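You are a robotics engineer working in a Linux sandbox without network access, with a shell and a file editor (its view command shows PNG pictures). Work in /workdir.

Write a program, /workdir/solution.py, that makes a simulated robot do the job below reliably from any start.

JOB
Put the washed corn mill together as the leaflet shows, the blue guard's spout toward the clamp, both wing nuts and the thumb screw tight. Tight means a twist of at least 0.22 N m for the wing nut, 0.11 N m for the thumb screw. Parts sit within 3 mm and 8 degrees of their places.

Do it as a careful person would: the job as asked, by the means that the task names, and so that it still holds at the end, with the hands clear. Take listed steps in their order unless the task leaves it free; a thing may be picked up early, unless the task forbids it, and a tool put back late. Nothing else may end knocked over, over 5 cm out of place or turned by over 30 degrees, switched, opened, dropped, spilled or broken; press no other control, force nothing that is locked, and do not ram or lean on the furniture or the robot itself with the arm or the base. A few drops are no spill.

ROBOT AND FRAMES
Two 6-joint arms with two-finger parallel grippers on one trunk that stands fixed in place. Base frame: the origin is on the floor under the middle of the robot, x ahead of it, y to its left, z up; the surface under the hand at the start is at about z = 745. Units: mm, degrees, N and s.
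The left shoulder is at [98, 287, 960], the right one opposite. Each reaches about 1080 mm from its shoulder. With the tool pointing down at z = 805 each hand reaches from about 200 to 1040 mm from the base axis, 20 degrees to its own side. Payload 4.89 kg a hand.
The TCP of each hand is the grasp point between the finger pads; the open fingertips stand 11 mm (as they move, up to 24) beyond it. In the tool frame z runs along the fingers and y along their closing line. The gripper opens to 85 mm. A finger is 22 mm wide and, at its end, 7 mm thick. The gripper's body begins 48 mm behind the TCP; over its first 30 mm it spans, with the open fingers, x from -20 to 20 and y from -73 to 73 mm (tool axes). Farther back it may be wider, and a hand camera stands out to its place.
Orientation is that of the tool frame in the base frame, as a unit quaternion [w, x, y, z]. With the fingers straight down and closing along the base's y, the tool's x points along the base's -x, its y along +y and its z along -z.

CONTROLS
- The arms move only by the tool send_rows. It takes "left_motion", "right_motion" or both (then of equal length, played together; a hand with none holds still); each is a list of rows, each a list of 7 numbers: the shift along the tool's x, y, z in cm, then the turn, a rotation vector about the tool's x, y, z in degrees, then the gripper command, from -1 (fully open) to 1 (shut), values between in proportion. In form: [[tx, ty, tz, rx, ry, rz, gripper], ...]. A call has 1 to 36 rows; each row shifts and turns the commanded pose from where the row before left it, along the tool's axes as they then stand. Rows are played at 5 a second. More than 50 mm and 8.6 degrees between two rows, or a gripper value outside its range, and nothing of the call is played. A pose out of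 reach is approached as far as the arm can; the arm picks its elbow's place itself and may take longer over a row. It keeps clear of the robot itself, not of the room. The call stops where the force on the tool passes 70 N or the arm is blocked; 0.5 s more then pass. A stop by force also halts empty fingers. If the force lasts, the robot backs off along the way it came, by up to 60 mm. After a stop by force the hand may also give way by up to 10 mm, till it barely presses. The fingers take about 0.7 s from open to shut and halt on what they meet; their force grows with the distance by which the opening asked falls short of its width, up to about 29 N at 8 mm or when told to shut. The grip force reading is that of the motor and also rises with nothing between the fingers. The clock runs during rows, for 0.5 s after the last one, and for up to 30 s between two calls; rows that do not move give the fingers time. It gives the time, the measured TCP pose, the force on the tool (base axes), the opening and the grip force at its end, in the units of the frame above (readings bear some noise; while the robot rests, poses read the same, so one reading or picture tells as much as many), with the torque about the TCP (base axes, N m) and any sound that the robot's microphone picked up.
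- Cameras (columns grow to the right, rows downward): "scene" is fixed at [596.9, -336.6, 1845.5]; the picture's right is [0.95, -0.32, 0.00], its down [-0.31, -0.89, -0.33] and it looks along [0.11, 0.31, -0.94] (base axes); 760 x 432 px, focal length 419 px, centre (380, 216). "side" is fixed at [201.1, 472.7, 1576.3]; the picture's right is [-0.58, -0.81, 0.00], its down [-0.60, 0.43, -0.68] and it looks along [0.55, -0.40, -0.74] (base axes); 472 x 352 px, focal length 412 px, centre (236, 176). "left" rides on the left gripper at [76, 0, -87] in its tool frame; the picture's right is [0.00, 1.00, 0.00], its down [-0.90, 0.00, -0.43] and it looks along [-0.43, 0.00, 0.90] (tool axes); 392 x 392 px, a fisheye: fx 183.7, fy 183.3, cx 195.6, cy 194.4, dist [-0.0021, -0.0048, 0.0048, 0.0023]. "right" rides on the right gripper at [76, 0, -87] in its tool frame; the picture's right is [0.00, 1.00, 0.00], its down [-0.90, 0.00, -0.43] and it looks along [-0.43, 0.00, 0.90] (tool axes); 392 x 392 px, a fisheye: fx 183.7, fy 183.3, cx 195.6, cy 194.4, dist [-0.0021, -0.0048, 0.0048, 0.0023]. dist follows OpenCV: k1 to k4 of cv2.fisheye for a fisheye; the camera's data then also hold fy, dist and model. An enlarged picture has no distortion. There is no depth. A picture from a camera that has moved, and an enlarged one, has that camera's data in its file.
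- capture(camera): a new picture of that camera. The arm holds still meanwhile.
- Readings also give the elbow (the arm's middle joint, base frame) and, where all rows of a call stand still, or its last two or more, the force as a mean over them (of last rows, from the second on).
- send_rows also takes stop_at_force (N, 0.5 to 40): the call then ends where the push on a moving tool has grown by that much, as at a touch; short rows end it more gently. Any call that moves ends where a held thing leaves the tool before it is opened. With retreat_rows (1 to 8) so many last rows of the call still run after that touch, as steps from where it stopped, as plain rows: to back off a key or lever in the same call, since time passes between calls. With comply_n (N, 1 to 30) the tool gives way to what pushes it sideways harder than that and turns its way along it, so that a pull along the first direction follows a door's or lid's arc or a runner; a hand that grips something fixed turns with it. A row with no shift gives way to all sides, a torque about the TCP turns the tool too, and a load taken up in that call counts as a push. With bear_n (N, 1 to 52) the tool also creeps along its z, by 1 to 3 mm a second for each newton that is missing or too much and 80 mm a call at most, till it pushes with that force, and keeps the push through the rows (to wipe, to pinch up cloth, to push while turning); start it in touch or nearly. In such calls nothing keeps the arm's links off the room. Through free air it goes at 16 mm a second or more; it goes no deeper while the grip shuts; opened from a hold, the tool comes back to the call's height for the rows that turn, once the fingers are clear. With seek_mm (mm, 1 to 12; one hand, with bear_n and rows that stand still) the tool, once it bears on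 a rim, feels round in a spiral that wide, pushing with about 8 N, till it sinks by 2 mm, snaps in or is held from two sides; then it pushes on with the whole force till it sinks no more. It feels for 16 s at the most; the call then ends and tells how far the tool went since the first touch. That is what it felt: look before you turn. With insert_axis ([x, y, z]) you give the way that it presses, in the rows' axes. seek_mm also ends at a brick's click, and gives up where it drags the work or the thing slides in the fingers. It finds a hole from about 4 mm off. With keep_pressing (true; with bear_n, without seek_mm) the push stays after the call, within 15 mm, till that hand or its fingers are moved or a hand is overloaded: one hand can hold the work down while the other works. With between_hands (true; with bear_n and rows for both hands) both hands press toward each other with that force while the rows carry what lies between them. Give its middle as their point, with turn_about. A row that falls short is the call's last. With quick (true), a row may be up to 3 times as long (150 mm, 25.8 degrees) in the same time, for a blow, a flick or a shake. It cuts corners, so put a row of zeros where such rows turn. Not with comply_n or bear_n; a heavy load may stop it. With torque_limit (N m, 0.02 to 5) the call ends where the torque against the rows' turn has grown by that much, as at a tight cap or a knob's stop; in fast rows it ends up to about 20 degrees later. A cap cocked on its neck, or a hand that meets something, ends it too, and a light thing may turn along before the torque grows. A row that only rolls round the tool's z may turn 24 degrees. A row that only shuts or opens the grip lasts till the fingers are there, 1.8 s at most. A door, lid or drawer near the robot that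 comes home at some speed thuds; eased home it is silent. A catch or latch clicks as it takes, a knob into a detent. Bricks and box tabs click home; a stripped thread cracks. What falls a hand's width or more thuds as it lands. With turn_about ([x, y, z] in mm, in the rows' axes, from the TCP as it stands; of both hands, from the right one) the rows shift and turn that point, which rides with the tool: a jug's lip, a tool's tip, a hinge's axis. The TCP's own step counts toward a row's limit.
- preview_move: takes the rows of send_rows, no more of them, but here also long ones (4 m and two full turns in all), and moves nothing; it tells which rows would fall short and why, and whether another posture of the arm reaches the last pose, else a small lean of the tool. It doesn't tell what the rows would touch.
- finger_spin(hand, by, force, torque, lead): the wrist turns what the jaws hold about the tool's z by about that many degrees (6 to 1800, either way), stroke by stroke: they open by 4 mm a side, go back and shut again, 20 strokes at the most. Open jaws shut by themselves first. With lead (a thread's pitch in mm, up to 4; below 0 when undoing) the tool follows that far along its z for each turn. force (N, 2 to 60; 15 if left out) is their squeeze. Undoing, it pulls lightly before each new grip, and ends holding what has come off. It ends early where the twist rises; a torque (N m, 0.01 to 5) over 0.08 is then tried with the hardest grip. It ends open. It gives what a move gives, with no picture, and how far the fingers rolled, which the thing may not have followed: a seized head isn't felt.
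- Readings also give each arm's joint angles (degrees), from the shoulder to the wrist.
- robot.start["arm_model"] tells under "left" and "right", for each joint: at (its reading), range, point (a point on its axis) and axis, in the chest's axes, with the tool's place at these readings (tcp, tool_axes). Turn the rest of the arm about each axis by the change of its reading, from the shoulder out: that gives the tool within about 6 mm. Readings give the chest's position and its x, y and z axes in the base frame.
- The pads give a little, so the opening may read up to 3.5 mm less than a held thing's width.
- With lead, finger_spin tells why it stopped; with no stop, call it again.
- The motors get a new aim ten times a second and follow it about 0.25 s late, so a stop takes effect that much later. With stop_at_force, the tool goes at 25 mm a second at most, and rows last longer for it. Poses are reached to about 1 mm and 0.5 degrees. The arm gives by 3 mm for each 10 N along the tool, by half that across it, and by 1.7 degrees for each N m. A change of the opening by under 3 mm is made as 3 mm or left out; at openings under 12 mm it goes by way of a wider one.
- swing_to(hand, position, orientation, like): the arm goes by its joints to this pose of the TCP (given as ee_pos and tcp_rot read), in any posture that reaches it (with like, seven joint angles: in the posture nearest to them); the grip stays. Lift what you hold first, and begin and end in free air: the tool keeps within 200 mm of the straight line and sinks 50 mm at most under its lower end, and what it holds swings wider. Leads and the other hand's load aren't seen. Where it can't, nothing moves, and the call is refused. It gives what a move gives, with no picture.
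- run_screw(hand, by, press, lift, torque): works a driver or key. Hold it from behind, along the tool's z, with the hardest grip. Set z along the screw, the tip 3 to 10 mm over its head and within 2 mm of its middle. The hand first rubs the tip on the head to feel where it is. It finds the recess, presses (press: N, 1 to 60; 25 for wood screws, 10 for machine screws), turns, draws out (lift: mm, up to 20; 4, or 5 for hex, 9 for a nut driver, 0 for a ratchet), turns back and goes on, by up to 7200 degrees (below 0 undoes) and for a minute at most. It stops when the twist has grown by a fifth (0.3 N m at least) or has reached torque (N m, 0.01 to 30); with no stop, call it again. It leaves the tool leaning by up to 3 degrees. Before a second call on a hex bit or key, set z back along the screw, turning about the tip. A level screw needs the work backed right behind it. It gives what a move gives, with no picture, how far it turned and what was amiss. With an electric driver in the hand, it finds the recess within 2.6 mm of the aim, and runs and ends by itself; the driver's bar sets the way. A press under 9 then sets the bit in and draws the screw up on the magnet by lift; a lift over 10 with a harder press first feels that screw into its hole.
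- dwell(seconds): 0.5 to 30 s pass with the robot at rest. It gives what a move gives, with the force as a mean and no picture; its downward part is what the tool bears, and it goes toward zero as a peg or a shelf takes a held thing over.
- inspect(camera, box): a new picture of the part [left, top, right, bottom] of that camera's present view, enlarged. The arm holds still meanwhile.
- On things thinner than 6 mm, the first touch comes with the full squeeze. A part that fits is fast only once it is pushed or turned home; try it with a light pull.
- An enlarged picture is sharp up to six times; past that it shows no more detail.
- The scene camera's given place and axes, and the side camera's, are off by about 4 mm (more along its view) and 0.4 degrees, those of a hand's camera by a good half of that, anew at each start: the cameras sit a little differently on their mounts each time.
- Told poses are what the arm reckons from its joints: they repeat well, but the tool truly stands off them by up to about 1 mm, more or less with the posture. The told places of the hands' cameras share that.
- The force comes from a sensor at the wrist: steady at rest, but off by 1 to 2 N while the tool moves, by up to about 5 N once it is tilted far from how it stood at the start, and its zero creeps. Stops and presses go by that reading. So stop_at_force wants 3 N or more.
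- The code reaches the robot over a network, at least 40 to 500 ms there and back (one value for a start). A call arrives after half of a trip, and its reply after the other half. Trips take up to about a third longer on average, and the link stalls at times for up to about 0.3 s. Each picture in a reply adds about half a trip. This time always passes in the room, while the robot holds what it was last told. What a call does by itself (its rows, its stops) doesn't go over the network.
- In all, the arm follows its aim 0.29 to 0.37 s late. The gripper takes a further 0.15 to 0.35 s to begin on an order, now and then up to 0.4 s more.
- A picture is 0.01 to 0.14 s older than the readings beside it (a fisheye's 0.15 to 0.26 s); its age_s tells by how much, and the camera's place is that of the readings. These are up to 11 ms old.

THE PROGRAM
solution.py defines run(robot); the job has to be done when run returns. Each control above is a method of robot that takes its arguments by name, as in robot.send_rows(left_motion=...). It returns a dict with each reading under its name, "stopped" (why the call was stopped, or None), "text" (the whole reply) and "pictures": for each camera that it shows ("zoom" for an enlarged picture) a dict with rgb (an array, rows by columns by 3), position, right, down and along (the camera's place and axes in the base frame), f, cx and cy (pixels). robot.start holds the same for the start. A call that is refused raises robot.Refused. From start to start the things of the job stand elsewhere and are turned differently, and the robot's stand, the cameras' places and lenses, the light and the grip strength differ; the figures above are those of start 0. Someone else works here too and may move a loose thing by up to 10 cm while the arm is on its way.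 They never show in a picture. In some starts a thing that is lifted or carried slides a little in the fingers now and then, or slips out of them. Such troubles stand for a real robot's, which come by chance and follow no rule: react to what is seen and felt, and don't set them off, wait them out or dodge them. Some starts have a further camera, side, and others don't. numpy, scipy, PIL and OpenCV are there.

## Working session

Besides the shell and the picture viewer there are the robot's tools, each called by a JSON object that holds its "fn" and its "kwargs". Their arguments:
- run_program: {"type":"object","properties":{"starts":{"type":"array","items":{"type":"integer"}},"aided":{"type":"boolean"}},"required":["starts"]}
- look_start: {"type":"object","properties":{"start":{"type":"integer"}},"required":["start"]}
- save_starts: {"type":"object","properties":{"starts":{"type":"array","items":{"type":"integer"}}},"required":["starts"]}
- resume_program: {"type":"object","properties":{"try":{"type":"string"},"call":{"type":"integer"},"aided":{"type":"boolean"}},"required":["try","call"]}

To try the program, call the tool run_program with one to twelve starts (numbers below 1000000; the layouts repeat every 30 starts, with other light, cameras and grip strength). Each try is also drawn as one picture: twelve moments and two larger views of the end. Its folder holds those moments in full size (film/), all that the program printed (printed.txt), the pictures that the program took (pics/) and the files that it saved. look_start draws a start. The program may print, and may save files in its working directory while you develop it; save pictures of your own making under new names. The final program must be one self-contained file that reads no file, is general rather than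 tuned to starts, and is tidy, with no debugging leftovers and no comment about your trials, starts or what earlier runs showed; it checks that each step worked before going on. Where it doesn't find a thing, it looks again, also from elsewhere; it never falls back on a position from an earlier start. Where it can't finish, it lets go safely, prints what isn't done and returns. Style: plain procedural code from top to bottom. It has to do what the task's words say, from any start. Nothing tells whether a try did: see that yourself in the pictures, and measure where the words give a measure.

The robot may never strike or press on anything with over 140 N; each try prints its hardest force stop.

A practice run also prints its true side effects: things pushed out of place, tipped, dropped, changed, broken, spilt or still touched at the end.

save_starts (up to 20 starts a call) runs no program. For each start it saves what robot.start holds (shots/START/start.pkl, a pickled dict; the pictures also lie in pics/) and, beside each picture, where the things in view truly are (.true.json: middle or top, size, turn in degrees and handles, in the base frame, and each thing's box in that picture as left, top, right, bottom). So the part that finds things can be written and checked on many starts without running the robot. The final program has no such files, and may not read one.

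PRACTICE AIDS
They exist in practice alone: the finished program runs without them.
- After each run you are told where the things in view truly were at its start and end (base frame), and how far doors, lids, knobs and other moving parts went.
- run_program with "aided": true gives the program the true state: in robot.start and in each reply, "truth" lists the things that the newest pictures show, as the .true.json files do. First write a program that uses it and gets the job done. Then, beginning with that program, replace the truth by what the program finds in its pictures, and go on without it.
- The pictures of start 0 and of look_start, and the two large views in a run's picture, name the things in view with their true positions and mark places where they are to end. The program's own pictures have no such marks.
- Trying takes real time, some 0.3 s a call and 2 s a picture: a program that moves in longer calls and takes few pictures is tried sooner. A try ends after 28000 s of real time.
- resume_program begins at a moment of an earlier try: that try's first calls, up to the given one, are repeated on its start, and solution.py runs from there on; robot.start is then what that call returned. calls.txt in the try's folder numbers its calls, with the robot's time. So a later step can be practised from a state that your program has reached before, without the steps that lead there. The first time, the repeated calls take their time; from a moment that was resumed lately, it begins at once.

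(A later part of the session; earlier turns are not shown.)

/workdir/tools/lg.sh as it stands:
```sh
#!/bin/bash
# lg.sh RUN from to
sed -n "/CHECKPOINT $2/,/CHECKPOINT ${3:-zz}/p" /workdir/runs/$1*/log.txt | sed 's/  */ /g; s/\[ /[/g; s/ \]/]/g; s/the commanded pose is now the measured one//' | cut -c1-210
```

{"fn": "run_program", "kwargs": {"starts": [30,31,32,33,34,35]}}

```text
start 30: the program ran to its end; ended at 1562 s after 882 calls; force stops 0; side effects: none; picture: runs/043_start30/film.png
truly, at the start (base frame, mm): mill body middle [804.0, -9.0, 826.0], turned -15.0 degrees; auger middle [1050.0, -290.0, 759.0], turned 179.0 degrees; ring burr middle [795.0, 394.0, 757.0], turned 165.0 degrees; hub burr middle [862.0, 310.0, 763.0], turned 92.0 degrees; meal guard middle [854.0, 175.0, 765.0], turned -171.0 degrees; thrust ring middle [841.0, -461.0, 757.0], turned -143.0 degrees; mill spring middle [879.0, -374.0, 761.0], turned 174.0 degrees; thrust cup middle [775.0, -170.0, 760.0], turned -173.0 degrees; mill yoke middle [930.0, 270.0, 779.0], turned 0.0 degrees; spacer sleeve middle [638.0, 327.0, 753.0], turned 91.0 degrees; fibre washer middle [705.0, 230.0, 766.0], turned -90.0 degrees; spacer sleeve middle [703.0, 331.0, 769.0], turned -115.0 degrees; fibre washer middle [705.0, 170.0, 766.0], turned -90.0 degrees; mill hopper middle [730.0, -279.0, 796.0], turned 90.0 degrees; wing nut middle [876.0, 375.0, 764.0], turned -144.0 degrees; wing nut middle [1010.0, 231.0, 755.0], turned 42.0 degrees
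truly, at the end (base frame, mm): mill body middle [742.0, 6.0, 826.0], turned -30.0 degrees; auger middle [784.0, -18.0, 824.0], turned 101.0 degrees; ring burr middle [783.0, -18.0, 843.0], turned 90.0 degrees; hub burr middle [784.0, -19.0, 857.0], turned 101.0 degrees; meal guard middle [775.0, -13.0, 850.0], turned -29.0 degrees; thrust ring middle [784.0, -19.0, 870.0], turned -45.0 degrees; mill spring middle [784.0, -18.0, 880.0], turned -167.0 degrees; thrust cup middle [784.0, -18.0, 893.0], turned -167.0 degrees; mill yoke middle [784.0, -19.0, 894.0], turned -30.0 degrees; spacer sleeve middle [822.0, 50.0, 854.0], turned 93.0 degrees; fibre washer middle [822.0, 50.0, 881.0], turned -102.0 degrees; spacer sleeve middle [745.0, -86.0, 854.0], turned 125.0 degrees; fibre washer middle [745.0, -86.0, 881.0], turned -110.0 degrees; mill hopper middle [854.0, -58.0, 807.0], turned 67.0 degrees; wing nut middle [822.0, 50.0, 893.0], turned 144.0 degrees; wing nut middle [745.0, -86.0, 893.0], turned -53.0 degrees
   call 579 STOPPED stopped in row 2 (left hand): the held thing left the tool; the commanded pose is now the measured one
fitted 16 picks [1, 1, 1, 1, 1, 1, 1, 2, 1, 4, 1, 1, 1, 1, 1, 1, 1] t 1562.0 calls 882 cpu 315 wall 1863 in calls {'send_rows': 1149, 'inspect': 121, 'capture': 1}

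start 31: the program ran to its end; ended at 1572 s after 837 calls; force stops 0; side effects: none; picture: runs/043_start31/film.png
truly, at the start (base frame, mm): mill body middle [788.0, -25.0, 826.0], turned -88.0 degrees; auger middle [928.0, -148.0, 769.0], turned -90.0 degrees; ring burr middle [799.0, 449.0, 756.0], turned 34.0 degrees; hub burr middle [785.0, 310.0, 763.0], turned -90.0 degrees; meal guard middle [815.0, 223.0, 765.0], turned -6.0 degrees; thrust ring middle [763.0, -397.0, 757.0], turned 23.0 degrees; mill spring middle [783.0, -315.0, 761.0], turned -83.0 degrees; thrust cup middle [836.0, -166.0, 760.0], turned -36.0 degrees; mill yoke middle [958.0, 384.0, 779.0], turned -156.0 degrees; spacer sleeve middle [855.0, 329.0, 769.0], turned 155.0 degrees; fibre washer middle [705.0, 280.0, 766.0], turned -90.0 degrees; spacer sleeve middle [801.0, 376.0, 769.0], turned -38.0 degrees; fibre washer middle [705.0, 220.0, 766.0], turned -90.0 degrees; mill hopper middle [730.0, -229.0, 796.0], turned 90.0 degrees; wing nut middle [863.0, 385.0, 764.0], turned -90.0 degrees; wing nut middle [885.0, 174.0, 764.0], turned 75.0 degrees
truly, at the end (base frame, mm): mill body middle [750.0, 45.0, 826.0], turned -45.0 degrees; auger middle [784.0, 11.0, 824.0], turned 74.0 degrees; ring burr middle [784.0, 11.0, 843.0], turned -45.0 degrees; hub burr middle [785.0, 11.0, 857.0], turned -104.0 degrees; meal guard middle [777.0, 18.0, 850.0], turned -45.0 degrees; thrust ring middle [785.0, 11.0, 870.0], turned 60.0 degrees; mill spring middle [784.0, 9.0, 880.0], turned -30.0 degrees; thrust cup middle [785.0, 11.0, 893.0], turned -17.0 degrees; mill yoke middle [783.0, 11.0, 894.0], turned 135.0 degrees; spacer sleeve middle [728.0, -44.0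, 854.0], turned 122.0 degrees; fibre washer middle [839.0, 67.0, 881.0], turned -102.0 degrees; spacer sleeve middle [839.0, 67.0, 854.0], turned -44.0 degrees; fibre washer middle [729.0, -44.0, 881.0], turned -113.0 degrees; mill hopper middle [841.0, -46.0, 807.0], turned 59.0 degrees; wing nut middle [839.0, 67.0, 893.0], turned 143.0 degrees; wing nut middle [729.0, -44.0, 893.0], turned 130.0 degrees
fitted 16 picks [1, 1, 1, 1, 1, 1, 1, 2, 1, 1, 1, 1, 1, 1, 1, 1, 1] t 1571.7 calls 837 cpu 255 wall 1756 in calls {'send_rows': 1120, 'inspect': 128, 'capture': 1}

start 32: the program ran to its end; ended at 1125 s after 740 calls; force stops 0; side effects: none; picture: runs/043_start32/film.png
truly, at the start (base frame, mm): mill body middle [864.0, -167.0, 826.0], turned 177.0 degrees; auger middle [718.0, -208.0, 768.0], turned -17.0 degrees; ring burr middle [861.0, 235.0, 758.0], turned 134.0 degrees; hub burr middle [670.0, 320.0, 763.0], turned 173.0 degrees; meal guard middle [851.0, 74.0, 765.0], turned 12.0 degrees; thrust ring middle [868.0, -509.0, 757.0], turned 39.0 degrees; mill spring middle [784.0, -501.0, 761.0], turned 20.0 degrees; thrust cup middle [1005.0, -394.0, 751.0], turned 129.0 degrees; mill yoke middle [959.0, 258.0, 779.0], turned -18.0 degrees; spacer sleeve middle [668.0, 249.0, 769.0], turned -159.0 degrees; fibre washer middle [705.0, 180.0, 766.0], turned -90.0 degrees; spacer sleeve middle [796.0, 349.0, 760.0], turned -11.0 degrees; fibre washer middle [705.0, 120.0, 766.0], turned -90.0 degrees; mill hopper middle [730.0, -329.0, 796.0], turned 90.0 degrees; wing nut middle [743.0, 234.0, 764.0], turned 16.0 degrees; wing nut middle [816.0, 164.0, 764.0], turned 178.0 degrees
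truly, at the end (base frame, mm): mill body middle [790.0, -85.0, 826.0], turned 135.0 degrees; auger middle [757.0, -52.0, 824.0], turned 78.0 degrees; ring burr middle [757.0, -51.0, 843.0], turned 135.0 degrees; hub burr middle [757.0, -52.0, 857.0], turned 166.0 degrees; meal guard middle [764.0, -59.0, 850.0], turned 135.0 degrees; thrust ring middle [757.0, -51.0, 870.0], turned 124.0 degrees; mill spring middle [756.0, -52.0, 880.0], turned 79.0 degrees; thrust cup middle [736.0, -201.0, 760.0], turned 147.0 degrees; mill yoke middle [959.0, 258.0, 779.0], turned -18.0 degrees; spacer sleeve middle [668.0, 249.0, 769.0], turned -159.0 degrees; fibre washer middle [705.0, 180.0, 766.0], turned -90.0 degrees; spacer sleeve middle [796.0, 349.0, 760.0], turned -11.0 degrees; fibre washer middle [705.0, 120.0, 766.0], turned -90.0 degrees; mill hopper middle [730.0, -329.0, 796.0], turned 90.0 degrees; wing nut middle [743.0, 234.0, 764.0], turned 16.0 degrees; wing nut middle [816.0, 164.0, 764.0], turned 178.0 degrees
STOPPED RuntimeError('the cup would not go on')
fitted 6 picks [1, 0, 0, 1, 1, 1, 1, 0, 0, 0, 6, 0, 0, 1, 1, 0, 0] t 1124.8 calls 740 cpu 212 wall 1286 in calls {'send_rows': 725, 'inspect': 102, 'capture': 1}

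start 33: the program ran to its end; ended at 1635 s after 854 calls; force stops 0; side effects: none; picture: runs/043_start33/film.png
truly, at the start (base frame, mm): mill body middle [782.0, -22.0, 826.0], turned 67.0 degrees; auger middle [870.0, -189.0, 769.0], turned -3.0 degrees; ring burr middle [849.0, 361.0, 758.0], turned -169.0 degrees; hub burr middle [835.0, 260.0, 763.0], turned -90.0 degrees; meal guard middle [845.0, 165.0, 765.0], turned -180.0 degrees; thrust ring middle [948.0, -428.0, 757.0], turned -72.0 degrees; mill spring middle [857.0, -417.0, 761.0], turned 58.0 degrees; thrust cup middle [951.0, -213.0, 760.0], turned 140.0 degrees; mill yoke middle [997.0, 286.0, 777.0], turned -82.0 degrees; spacer sleeve middle [742.0, 360.0, 769.0], turned 87.0 degrees; fibre washer middle [755.0, 230.0, 766.0], turned -90.0 degrees; spacer sleeve middle [713.0, 399.0, 760.0], turned -96.0 degrees; fibre washer middle [755.0, 170.0, 766.0], turned -90.0 degrees; mill hopper middle [780.0, -279.0, 796.0], turned 90.0 degrees; wing nut middle [915.0, 367.0, 764.0], turned -55.0 degrees; wing nut middle [922.0, 193.0, 764.0], turned 3.0 degrees
truly, at the end (base frame, mm): mill body middle [824.0, -10.0, 826.0], turned 163.0 degrees; auger middle [778.0, 4.0, 824.0], turned -168.0 degrees; ring burr middle [778.0, 4.0, 843.0], turned 163.0 degrees; hub burr middle [778.0, 4.0, 857.0], turned -80.0 degrees; meal guard middle [787.0, 1.0, 850.0], turned 163.0 degrees; thrust ring middle [777.0, 4.0, 870.0], turned -37.0 degrees; mill spring middle [776.0, 3.0, 880.0], turned 91.0 degrees; thrust cup middle [778.0, 5.0, 893.0], turned 160.0 degrees; mill yoke middle [779.0, 5.0, 894.0], turned 163.0 degrees; spacer sleeve middle [756.0, -70.0, 854.0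], turned 72.0 degrees; fibre washer middle [801.0, 79.0, 881.0], turned -111.0 degrees; spacer sleeve middle [802.0, 78.0, 854.0], turned -141.0 degrees; fibre washer middle [755.0, -70.0, 881.0], turned -100.0 degrees; mill hopper middle [701.0, 28.0, 807.0], turned -24.0 degrees; wing nut middle [802.0, 79.0, 893.0], turned -40.0 degrees; wing nut middle [755.0, -70.0, 893.0], turned -39.0 degrees
   call 715 STOPPED stopped in row 4 (right hand): the held thing left the tool; the commanded pose is now the measured one
fitted 16 picks [1, 1, 1, 1, 2, 1, 1, 2, 1, 1, 1, 1, 1, 1, 1, 1, 1] t 1634.7 calls 854 cpu 284 wall 1863 in calls {'send_rows': 1161, 'inspect': 142, 'capture': 1}

start 34: the program ran to its end; ended at 1470 s after 810 calls; force stops 0; side effects: none; picture: runs/043_start34/film.png
truly, at the start (base frame, mm): mill body middle [880.0, -82.0, 826.0], turned 12.0 degrees; auger middle [871.0, -240.0, 769.0], turned 88.0 degrees; ring burr middle [789.0, 320.0, 758.0], turned 93.0 degrees; hub burr middle [835.0, 210.0, 763.0], turned -90.0 degrees; meal guard middle [876.0, 90.0, 765.0], turned 2.0 degrees; thrust ring middle [882.0, -471.0, 757.0], turned -157.0 degrees; mill spring middle [868.0, -397.0, 761.0], turned 52.0 degrees; thrust cup middle [1055.0, -355.0, 751.0], turned 3.0 degrees; mill yoke middle [980.0, 220.0, 779.0], turned 0.0 degrees; spacer sleeve middle [692.0, 339.0, 753.0], turned 87.0 degrees; fibre washer middle [755.0, 180.0, 766.0], turned -90.0 degrees; spacer sleeve middle [923.0, 349.0, 760.0], turned -13.0 degrees; fibre washer middle [755.0, 120.0, 766.0], turned -90.0 degrees; mill hopper middle [780.0, -329.0, 796.0], turned 90.0 degrees; wing nut middle [944.0, 280.0, 764.0], turned 82.0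 degrees; wing nut middle [923.0, 174.0, 764.0], turned 176.0 degrees
truly, at the end (base frame, mm): mill body middle [777.0, -73.0, 826.0], turned 118.0 degrees; auger middle [755.0, -31.0, 824.0], turned -73.0 degrees; ring burr middle [754.0, -31.0, 843.0], turned 57.0 degrees; hub burr middle [755.0, -31.0, 857.0], turned -75.0 degrees; meal guard middle [759.0, -40.0, 850.0], turned 117.0 degrees; thrust ring middle [755.0, -31.0, 870.0], turned -126.0 degrees; mill spring middle [754.0, -31.0, 880.0], turned 79.0 degrees; thrust cup middle [754.0, -31.0, 893.0], turned 79.0 degrees; mill yoke middle [755.0, -30.0, 894.0], turned -62.0 degrees; spacer sleeve middle [824.0, 6.0, 854.0], turned 127.0 degrees; fibre washer middle [686.0, -67.0, 881.0], turned -117.0 degrees; spacer sleeve middle [686.0, -68.0, 854.0], turned -46.0 degrees; fibre washer middle [824.0, 6.0, 881.0], turned -107.0 degrees; mill hopper middle [717.0, 41.0, 807.0], turned 14.0 degrees; wing nut middle [686.0, -68.0, 893.0], turned -52.0 degrees; wing nut middle [824.0, 6.0, 893.0], turned 141.0 degrees
fitted 16 picks [1, 1, 1, 2, 1, 1, 1, 1, 1, 1, 1, 1, 1, 1, 1, 1, 1] t 1470.0 calls 810 cpu 313 wall 1706 in calls {'send_rows': 1013, 'inspect': 111, 'capture': 1}

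start 35: the program ran to its end; ended at 1486 s after 815 calls; force stops 0; side effects: none; picture: runs/043_start35/film.png
truly, at the start (base frame, mm): mill body middle [757.0, -101.0, 826.0], turned 57.0 degrees; auger middle [975.0, -378.0, 812.0], turned 90.0 degrees; ring burr middle [678.0, 316.0, 758.0], turned -155.0 degrees; hub burr middle [770.0, 282.0, 763.0], turned 119.0 degrees; meal guard middle [795.0, 115.0, 765.0], turned 180.0 degrees; thrust ring middle [785.0, -476.0, 757.0], turned 121.0 degrees; mill spring middle [917.0, -504.0, 761.0], turned -36.0 degrees; thrust cup middle [939.0, -243.0, 760.0], turned 30.0 degrees; mill yoke middle [955.0, 235.0, 779.0], turned 32.0 degrees; spacer sleeve middle [639.0, 235.0, 753.0], turned 90.0 degrees; fibre washer middle [705.0, 180.0, 766.0], turned -90.0 degrees; spacer sleeve middle [849.0, 223.0, 769.0], turned -87.0 degrees; fibre washer middle [705.0, 120.0, 766.0], turned -90.0 degrees; mill hopper middle [730.0, -329.0, 796.0], turned 90.0 degrees; wing nut middle [852.0, 303.0, 764.0], turned -67.0 degrees; wing nut middle [882.0, 105.0, 764.0], turned 45.0 degrees
truly, at the end (base frame, mm): mill body middle [752.0, -94.0, 826.0], turned 121.0 degrees; auger middle [728.0, -52.0, 824.0], turned 104.0 degrees; ring burr middle [728.0, -52.0, 843.0], turned 179.0 degrees; hub burr middle [728.0, -52.0, 857.0], turned 101.0 degrees; meal guard middle [733.0, -60.0, 850.0], turned 121.0 degrees; thrust ring middle [728.0, -52.0, 870.0], turned 110.0 degrees; mill spring middle [726.0, -52.0, 880.0], turned 29.0 degrees; thrust cup middle [728.0, -52.0, 893.0], turned 29.0 degrees; mill yoke middle [727.0, -53.0, 894.0], turned -59.0 degrees; spacer sleeve middle [794.0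, -12.0, 854.0], turned 42.0 degrees; fibre washer middle [660.0, -92.0, 881.0], turned -100.0 degrees; spacer sleeve middle [660.0, -93.0, 854.0], turned -114.0 degrees; fibre washer middle [794.0, -12.0, 881.0], turned -95.0 degrees; mill hopper middle [686.0, 17.0, 807.0], turned 20.0 degrees; wing nut middle [661.0, -93.0, 893.0], turned -49.0 degrees; wing nut middle [794.0, -12.0, 893.0], turned -36.0 degrees
fitted 16 picks [1, 1, 1, 1, 1, 1, 1, 1, 1, 1, 1, 1, 1, 1, 1, 1, 1] t 1486.1 calls 815 cpu 282 wall 1688 in calls {'send_rows': 1020, 'inspect': 107, 'capture': 1}
```

```bash
cd /workdir; tools/lg.sh 043_start32 06 | cut -c1-190 | awk '!/probe [1-9]/ || (++n%3==0)' | head -90
```

```text
CHECKPOINT 06 call 289 t 535.7
 540.6 locate cup [1003.8 -393.44 746.08] yaw 20.9 tilt 0.0 moved [-0.4 -0.51 0.77] [0. 0. 24.2] share 0.71 2 snap 49
 540.6 plan cup right pick [998.86 -392.39 771.77] yaw 167.7 tilt 165.0 place [750.46 -53.08 912.27] yaw -164.8 tilt 165.0 wide 47 47 cost 3.0
 544.2 centre cup moved [0.32 -0.31 0.13] [0. 0. 0.] share 0.75 1 snap 51
 549.3 shut off [0.1 -0.05 1.32] want 25.0 [999.4, -392.8, 770.6] F [0.5, -1.2, 0.5] M [0.19, 0.06, 0.04] open 24.8 | 
 549.3 held [-0.46 0.18 -0.] [0.89 0. -2.21] shown [0.46 -0.15 -0.79] [-2.11 1.94 -0.77] 0.90
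 557.3 centre auger moved [0.29 -0.18 0.08] [0. 0. 0.] share 0.82 1 snap 53
 562.6 probe 0 height 5.4 [750.8, -53.6, 916.3] F [0.5, -1.0, -0.5] M [0.16, 0.04, 0.06] open 24.8 | 
 578.1 probe 3 height 5.4 [750.9, -55.1, 916.4] F [0.8, -0.6, 0.2] M [0.06, 0.14, 0.05] open 24.8 | 
 593.6 probe 6 height 5.7 [748.3, -54.5, 916.6] F [0.5, -1.2, -0.1] M [0.13, 0.03, 0.03] open 24.8 | 
 609.1 probe 9 height 5.4 [755.5, -53.1, 916.3] F [1.3, -1.2, 0.0] M [0.17, 0.17, 0.07] open 24.8 | 
 615.4 plan cup right pick [746.4 -54.4 918.2] yaw -166.9 tilt 165.2 place [730.2 -192.98 778.84] yaw -150.4 tilt 165.0 wide 85 47 cost 3.5
 623.8 plan cup None
 631.2 locate body [755.26 -51.56 752.76] yaw 135.5 tilt 0.0 moved [-0.7 -0.02 -0.45] [0. 0. -0.1] share 0.60 2 snap 54
 637.7 locate cup [734.68 -188.81 754.79] yaw 66.0 tilt 0.0 moved [-0.74 0.1 0.17] [0. 0. -10.8] share 0.65 2 snap 56
 637.7 plan cup right pick [734.83 -188.77 780.01] yaw 175.6 tilt 180.0 place [754.99 -51.58 911.51] yaw -165.0 tilt 180.0 wide 47 47 cost 1.1
 642.4 centre cup moved [0.03 -0.96 0.02] [0. 0. 0.] share 0.73 1 snap 58
 647.1 shut off [-0.22 0.15 0.03] want 25.0 [735.1, -189.6, 780.0] F [0.1, -0.6, 0.3] M [0.11, 0.03, 0.0] open 24.8 | 
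 647.1 held [-0.91 0.21 0.] [-1.3 0. 1.6] shown [0.16 0.1 -0.14] [1.42 -1.11 1.6] 0.86
 651.6 slid [0.4 0.1 -0.82] [-0.04 3.64 0.02] 0.90 True
 654.0 centre auger moved [1.76 0.28 0.33] [0. 0. 0.] share 0.85 1 snap 61
 659.4 probe 0 height 6.2 [755.3, -51.4, 917.1] F [1.0, -0.5, 0.3] M [0.08, 0.14, 0.02] open 24.8 | 
 669.8 probe 2 height 6.1 [754.2, -51.8, 917.0] F [0.6, -0.4, 0.4] M [0.05, 0.11, 0.02] open 24.8 | 
 685.3 probe 5 height 5.9 [758.6, -51.3, 916.8] F [0.5, 0.3, 0.1] M [-0.03, 0.05, 0.01] open 24.8 | 
 700.4 probe 8 height 5.9 [754.3, -50.7, 916.8] F [0.6, -0.9, 0.1] M [0.15, 0.09, 0.01] open 24.8 | 
 711.9 plan cup right pick [751.1 -52.5 918.3] yaw -163.4 tilt 176.1 place [733.48 -189.38 778.61] yaw -179.9 tilt 176.1 wide 85 47 cost 1.5
 720.6 plan cup None
 727.2 locate body [755.4 -51.5 753.05] yaw 135.5 tilt 0.0 moved [0.43 0.1 -0.16] [0. 0. 0.] share 0.60 2 snap 62
 735.0 locate cup [735.27 -189.51 755.08] yaw 46.0 tilt 0.0 moved [-0.25 0.22 0.13] [0. 0. -12.7] share 0.66 2 snap 64
 735.0 plan cup right pick [735.34 -189.32 780.01] yaw 159.6 tilt 180.0 place [755.31 -51.51 911.51] yaw -164.9 tilt 180.0 wide 47 47 cost 1.2
 740.2 centre cup moved [-0. -1.01 0.07] [0. 0. 0.] share 0.67 1 snap 66
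 745.3 shut off [0.01 -0.08 -0.22] want 25.0 [735.3, -190.4, 780.3] F [0.2, -0.4, -0.1] M [0.02, 0.04, 0.02] open 24.8 | 
 745.3 held [-0.52 0.33 0.] [2.58 -0.01 -4.59] shown [0.11 -0.08 -0.07] [-2.12 -1.14 -0.7] 0.84
 752.0 centre auger moved [1.51 -0.09 0.26] [0. 0. 0.] share 0.82 1 snap 68
 757.5 probe 0 height 5.1 [756.9, -52.4, 917.1] F [0.9, -1.2, 0.0] M [0.19, 0.14, 0.01] open 24.8 | 
 763.0 probe 1 height 5.2 [758.4, -52.5, 917.2] F [1.2, -0.3, -0.2] M [0.06, 0.18, 0.03] open 24.8 | 
 778.6 probe 4 height 5.1 [757.4, -51.8, 917.1] F [0.3, -0.9, 0.3] M [0.13, 0.05, 0.01] open 24.8 | 
 794.2 probe 7 height 5.0 [755.8, -54.6, 917.0] F [1.2, -0.1, 0.3] M [0.0, 0.17, 0.03] open 24.8 | 
 809.8 probe 10 height 5.1 [752.4, -53.8, 917.1] F [1.3, -0.7, 0.3] M [0.11, 0.17, 0.02] open 24.8 | 
 810.8 plan cup right pick [752.3 -54. 920.2] yaw -169.3 tilt 177.2 place [734.45 -190.72 779.7] yaw -180.0 tilt 177.4 wide 85 47 cost 0.7
 819.3 plan cup None
 825.9 locate body [755.29 -51.81 752.34] yaw 135.5 tilt 0.0 moved [-0.03 -0.31 -0.87] [0. 0. 0.] share 0.59 2 snap 69
 833.0 locate cup [733.26 -189.82 754.89] yaw 43.3 tilt 0.0 moved [-0.59 0.26 0.73] [0. 0. -21.3] share 0.68 2 snap 71
 833.0 plan cup right pick [733.26 -189.65 780.01] yaw -156.3 tilt 180.0 place [754.62 -51.95 911.51] yaw -149.9 tilt 180.0 wide 47 47 cost 1.3
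 837.4 centre cup moved [0.01 -0.51 -0.04] [0. 0. 0.] share 0.71 1 snap 73
 842.1 shut off [0.42 -0.29 2.47] want 25.0 [733.0, -190.6, 777.5] F [0.7, 0.2, -0.2] M [0.01, 0.1, 0.02] open 24.8 | 
 842.1 held [-0.85 0.32 -0.] [-0.54 -0.02 -2.3] shown [0.13 0.04 -0.15] [1. -1.53 -2.9] 0.86
 847.1 slid [0.51 -0.22 -1.15] [-0. 3.85 -0.02] 0.89 True
 849.4 centre auger moved [2.02 0.4 0.38] [0. 0. 0.] share 0.88 1 snap 76
 854.8 probe 0 height 6.2 [754.6, -52.4, 914.4] F [0.5, -0.6, 0.8] M [0.08, 0.09, 0.01] open 24.8 | 
 870.1 probe 3 height 6.4 [756.6, -53.4, 914.6] F [0.8, -0.1, 0.1] M [0.02, 0.13, 0.02] open 24.8 | 
 885.1 probe 6 height 5.9 [753.3, -53.6, 914.1] F [0.8, -0.8, 0.1] M [0.14, 0.11, 0.02] open 24.8 | 
 900.4 probe 9 height 6.2 [759.3, -50.8, 914.4] F [0.8, -1.2, -0.1] M [0.16, 0.12, 0.03] open 24.8 | 
 906.5 plan cup right pick [750.4 -54.7 916.] yaw -152.1 tilt 176.2 place [733.15 -189.46 775.82] yaw -180.0 tilt 176.2 wide 85 47 cost 4.1
 915.1 plan cup None
 921.8 locate body [755.08 -51.69 752.37] yaw 135.5 tilt 0.0 moved [0.43 0.24 -0.84] [0. 0. 0.] share 0.57 2 snap 77
 929.1 locate cup [734.94 -189.53 755.65] yaw 4.3 tilt 0.0 moved [-0.58 0.08 -0.47] [0. 0. -13.1] share 0.74 2 snap 79
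 929.1 plan cup right pick [735.23 -188.66 780.01] yaw -122.5 tilt 180.0 place [754.35 -51.81 911.51] yaw -149.9 tilt 180.0 wide 47 47 cost 1.4
 933.0 centre cup moved [0.22 -0.53 -0.07] [0. 0. 0.] share 0.81 1 snap 81
 938.4 shut off [0.1 -0.6 2.54] want 25.0 [735.9, -189.6, 777.4] F [1.4, 0.0, 1.0] M [0.08, 0.21, 0.01] open 24.8 | 
 938.4 held [-0.71 0.11 -0.] [-1.86 0.04 6.01] shown [0.2 0.08 -0.22] [1.9 -1.11 -2.7] 0.89
 946.0 centre auger moved [2.5 0.5 0.48] [0. 0. 0.] share 0.87 1 snap 83
 951.5 probe 0 height 5.0 [755.5, -51.5, 914.4] F [1.4, -0.8, 0.4] M [0.12, 0.2, 0.0] open 24.8 | 
 962.1 probe 2 height 4.8 [754.4, -51.2, 914.3] F [0.3, -0.2, -0.2] M [0.05, 0.04, 0.01] open 24.8 | 
 977.8 probe 5 height 4.8 [757.9, -50.2, 914.2] F [1.0, -0.2, -0.5] M [0.07, 0.15, 0.02] open 24.8 | 
 993.3 probe 8 height 5.0 [754.7, -50.5, 914.4] F [1.0, -1.0, 0.2] M [0.17, 0.14, 0.01] open 24.8 | 
 994.3 slid [0.45 -0.11 -0.63] [0.02 3.86 -0.03] 0.89 True
1005.0 plan cup right pick [750.5 -52.4 916.] yaw -158.8 tilt 175.4 place [733.53 -188.98 776.29] yaw -179.9 tilt 175.8 wide 85 47 cost 4.0
1013.6 plan cup None
1020.2 locate body [755.23 -51.73 752.57] yaw 135.4 tilt 0.0 moved [0.86 0.05 -0.64] [0. 0. 0.] share 0.59 2 snap 85
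1027.9 locate cup [733.34 -188.99 754.81] yaw -37.4 tilt 0.0 moved [-0.24 0.29 -1.52] [0. 0. 28.9] share 0.72 2 snap 87
1027.9 plan cup right pick [733.47 -188.52 780.01] yaw 147.8 tilt 180.0 place [754.7 -51.82 911.51] yaw -164.9 tilt 180.0 wide 47 47 cost 1.4
1033.9 centre cup moved [0.5 -1.24 0.22] [0. 0. 0.] share 0.74 1 snap 89
 1038.9 shut off [-0.39 -0.39 -0.77] want 25.0 [734.1, -190.3, 781.0] F [-0.1, -0.9, 2.9] M [0.11, 0.03, 0.01] open 24.8 | 
1038.9 held [-0.48 0.27 0.] [2.55 0.07 -3.48] shown [0.2 -0.1 -0.13] [-2.22 -1.31 -2.41] 0.86
1046.2 centre auger moved [1.85 0.47 0.35] [0. 0. 0.] share 0.87 1 snap 91
 1051.7 probe 0 height 5.4 [756.9, -53.0, 918.0] F [0.9, -0.9, -0.4] M [0.13, 0.14, 0.02] open 24.8 | 
 1057.2 probe 1 height 5.4 [758.1, -51.9, 918.0] F [0.6, -1.4, -0.4] M [0.2, 0.1, 0.03] open 24.8 | 
 1072.2 probe 4 height 5.4 [756.9, -50.7, 918.0] F [0.9, -0.6, 0.5] M [0.09, 0.11, 0.02] open 24.8 | 
 1087.9 probe 7 height 5.2 [756.4, -53.9, 917.8] F [0.6, -0.8, -0.3] M [0.09, 0.09, 0.01] open 24.8 | 
 1103.6 probe 10 height 5.3 [752.2, -53.9, 917.9] F [0.1, -1.0, -0.5] M [0.17, 0.03, 0.02] open 24.8 | 
1104.6 plan cup right pick [752.1 -53.9 920.5] yaw -168.4 tilt 177.4 place [734.86 -190.66 780.25] yaw -180.0 tilt 177.5 wide 85 47 cost 0.7
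1113.1 plan cup None
1119.7 locate body [755.55 -51.26 753.29] yaw 135.5 tilt 0.0 moved [0.83 0.55 0.08] [0. 0. 0.] share 0.60 2 snap 92
STOPPED RuntimeError('the cup would not go on')
```

```bash
cd /workdir && ./py tools/odd.py 043 | awk '/== 043_start32/{skip=1;next} /^==/{skip=0} !skip' | cut -c1-170
```

```text
== 043_start30
  13 call 579 STOPPED stopped in row 2 (left hand): the held thing left the tool; the commanded pose is now the measured one
  13 993.7 locate wing nut [1010.23 221.86 750.86] yaw -153.8 tilt 23.6 moved [3.73 -9.53 5.35] [29.5 15.4 155.1] share 0.12 2 snap 105
  tight 12/13:0.37 12/13:0.4 11/11:0.19
== 043_start31
  07 605.9 locate sleeve [804.34 375.05 755.95] yaw 15.7 tilt 4.6 moved [2.41 -0.51 1.86] [-2.2 -4.1 5.7] share 0.01 2 snap 54
  tight 12/13:0.39 12/13:0.35 12/11:0.19
== 043_start33
  03 426.4 centre guard moved [1.56 0.72 0.38] [0. 0. 0.] share 0.03 1 snap 29
  03 431.8 locate guard [834.74 163.68 775.6 ] yaw 102.9 tilt 175.7 moved [-8.28 -13.22 1.44] [-140.1 111.7 -6.6] share 0.07 2 snap 30
  07 679.4 probe 1 height 19.9 [753.7, -69.0, 894.6] F [0.6, -3.3, 0.2] M [0.1, -0.09, 0.01] open 16.8 |
  14 call 715 STOPPED stopped in row 4 (right hand): the held thing left the tool; the commanded pose is now the measured one
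  14 1340.6 locate thumb screw [781.49 -381.75 772.28] yaw 89.0 tilt 114.9 moved [-2.46 3.53 2.24] [-1.8 11.2 1.4] share 0.02 2 snap 122
  tight 12/13:0.43 12/13:0.42 12/11:0.2
== 043_start34
  07 636.9 probe 1 height 31.3 [685.1, -67.3, 908.7] F [4.2, -0.8, -1.8] M [0.01, 0.02, 0.0] open 16.8 |
  tight 12/13:0.39 12/13:0.37 12/11:0.19
== 043_start35
  05 507.8 slid [-1.9 -0.2 3.04] [-0.03 0.09 -0. ] 0.70 True
  05 525.0 probe 1 height -1.8 [729.3, -52.0, 900.4] F [-0.7, -0.4, 1.8] M [0.06, -0.1, -0.01] open 20.3 |
  12 846.6 mill [2.03 3.28 -0. ] [0. 0. 0.2] 815 0.39
  tight 12/13:0.36 12/13:0.37 12/11:0.19
```

```bash
cd /workdir; ls; wc -l src/*
```

```text
pics
py
runs
shots
solution.py
src
start0
tmp
tools
   177 src/10_geom.py
   174 src/20_parts.py
   197 src/30_fit.py
   273 src/40_arm.py
   231 src/50_look.py
   233 src/55_find.py
   117 src/60_handle.py
   268 src/65_move.py
   105 src/68_body.py
   126 src/70_steps.py
    80 src/75_threads.py
    50 src/80_run.py
  2031 total
```

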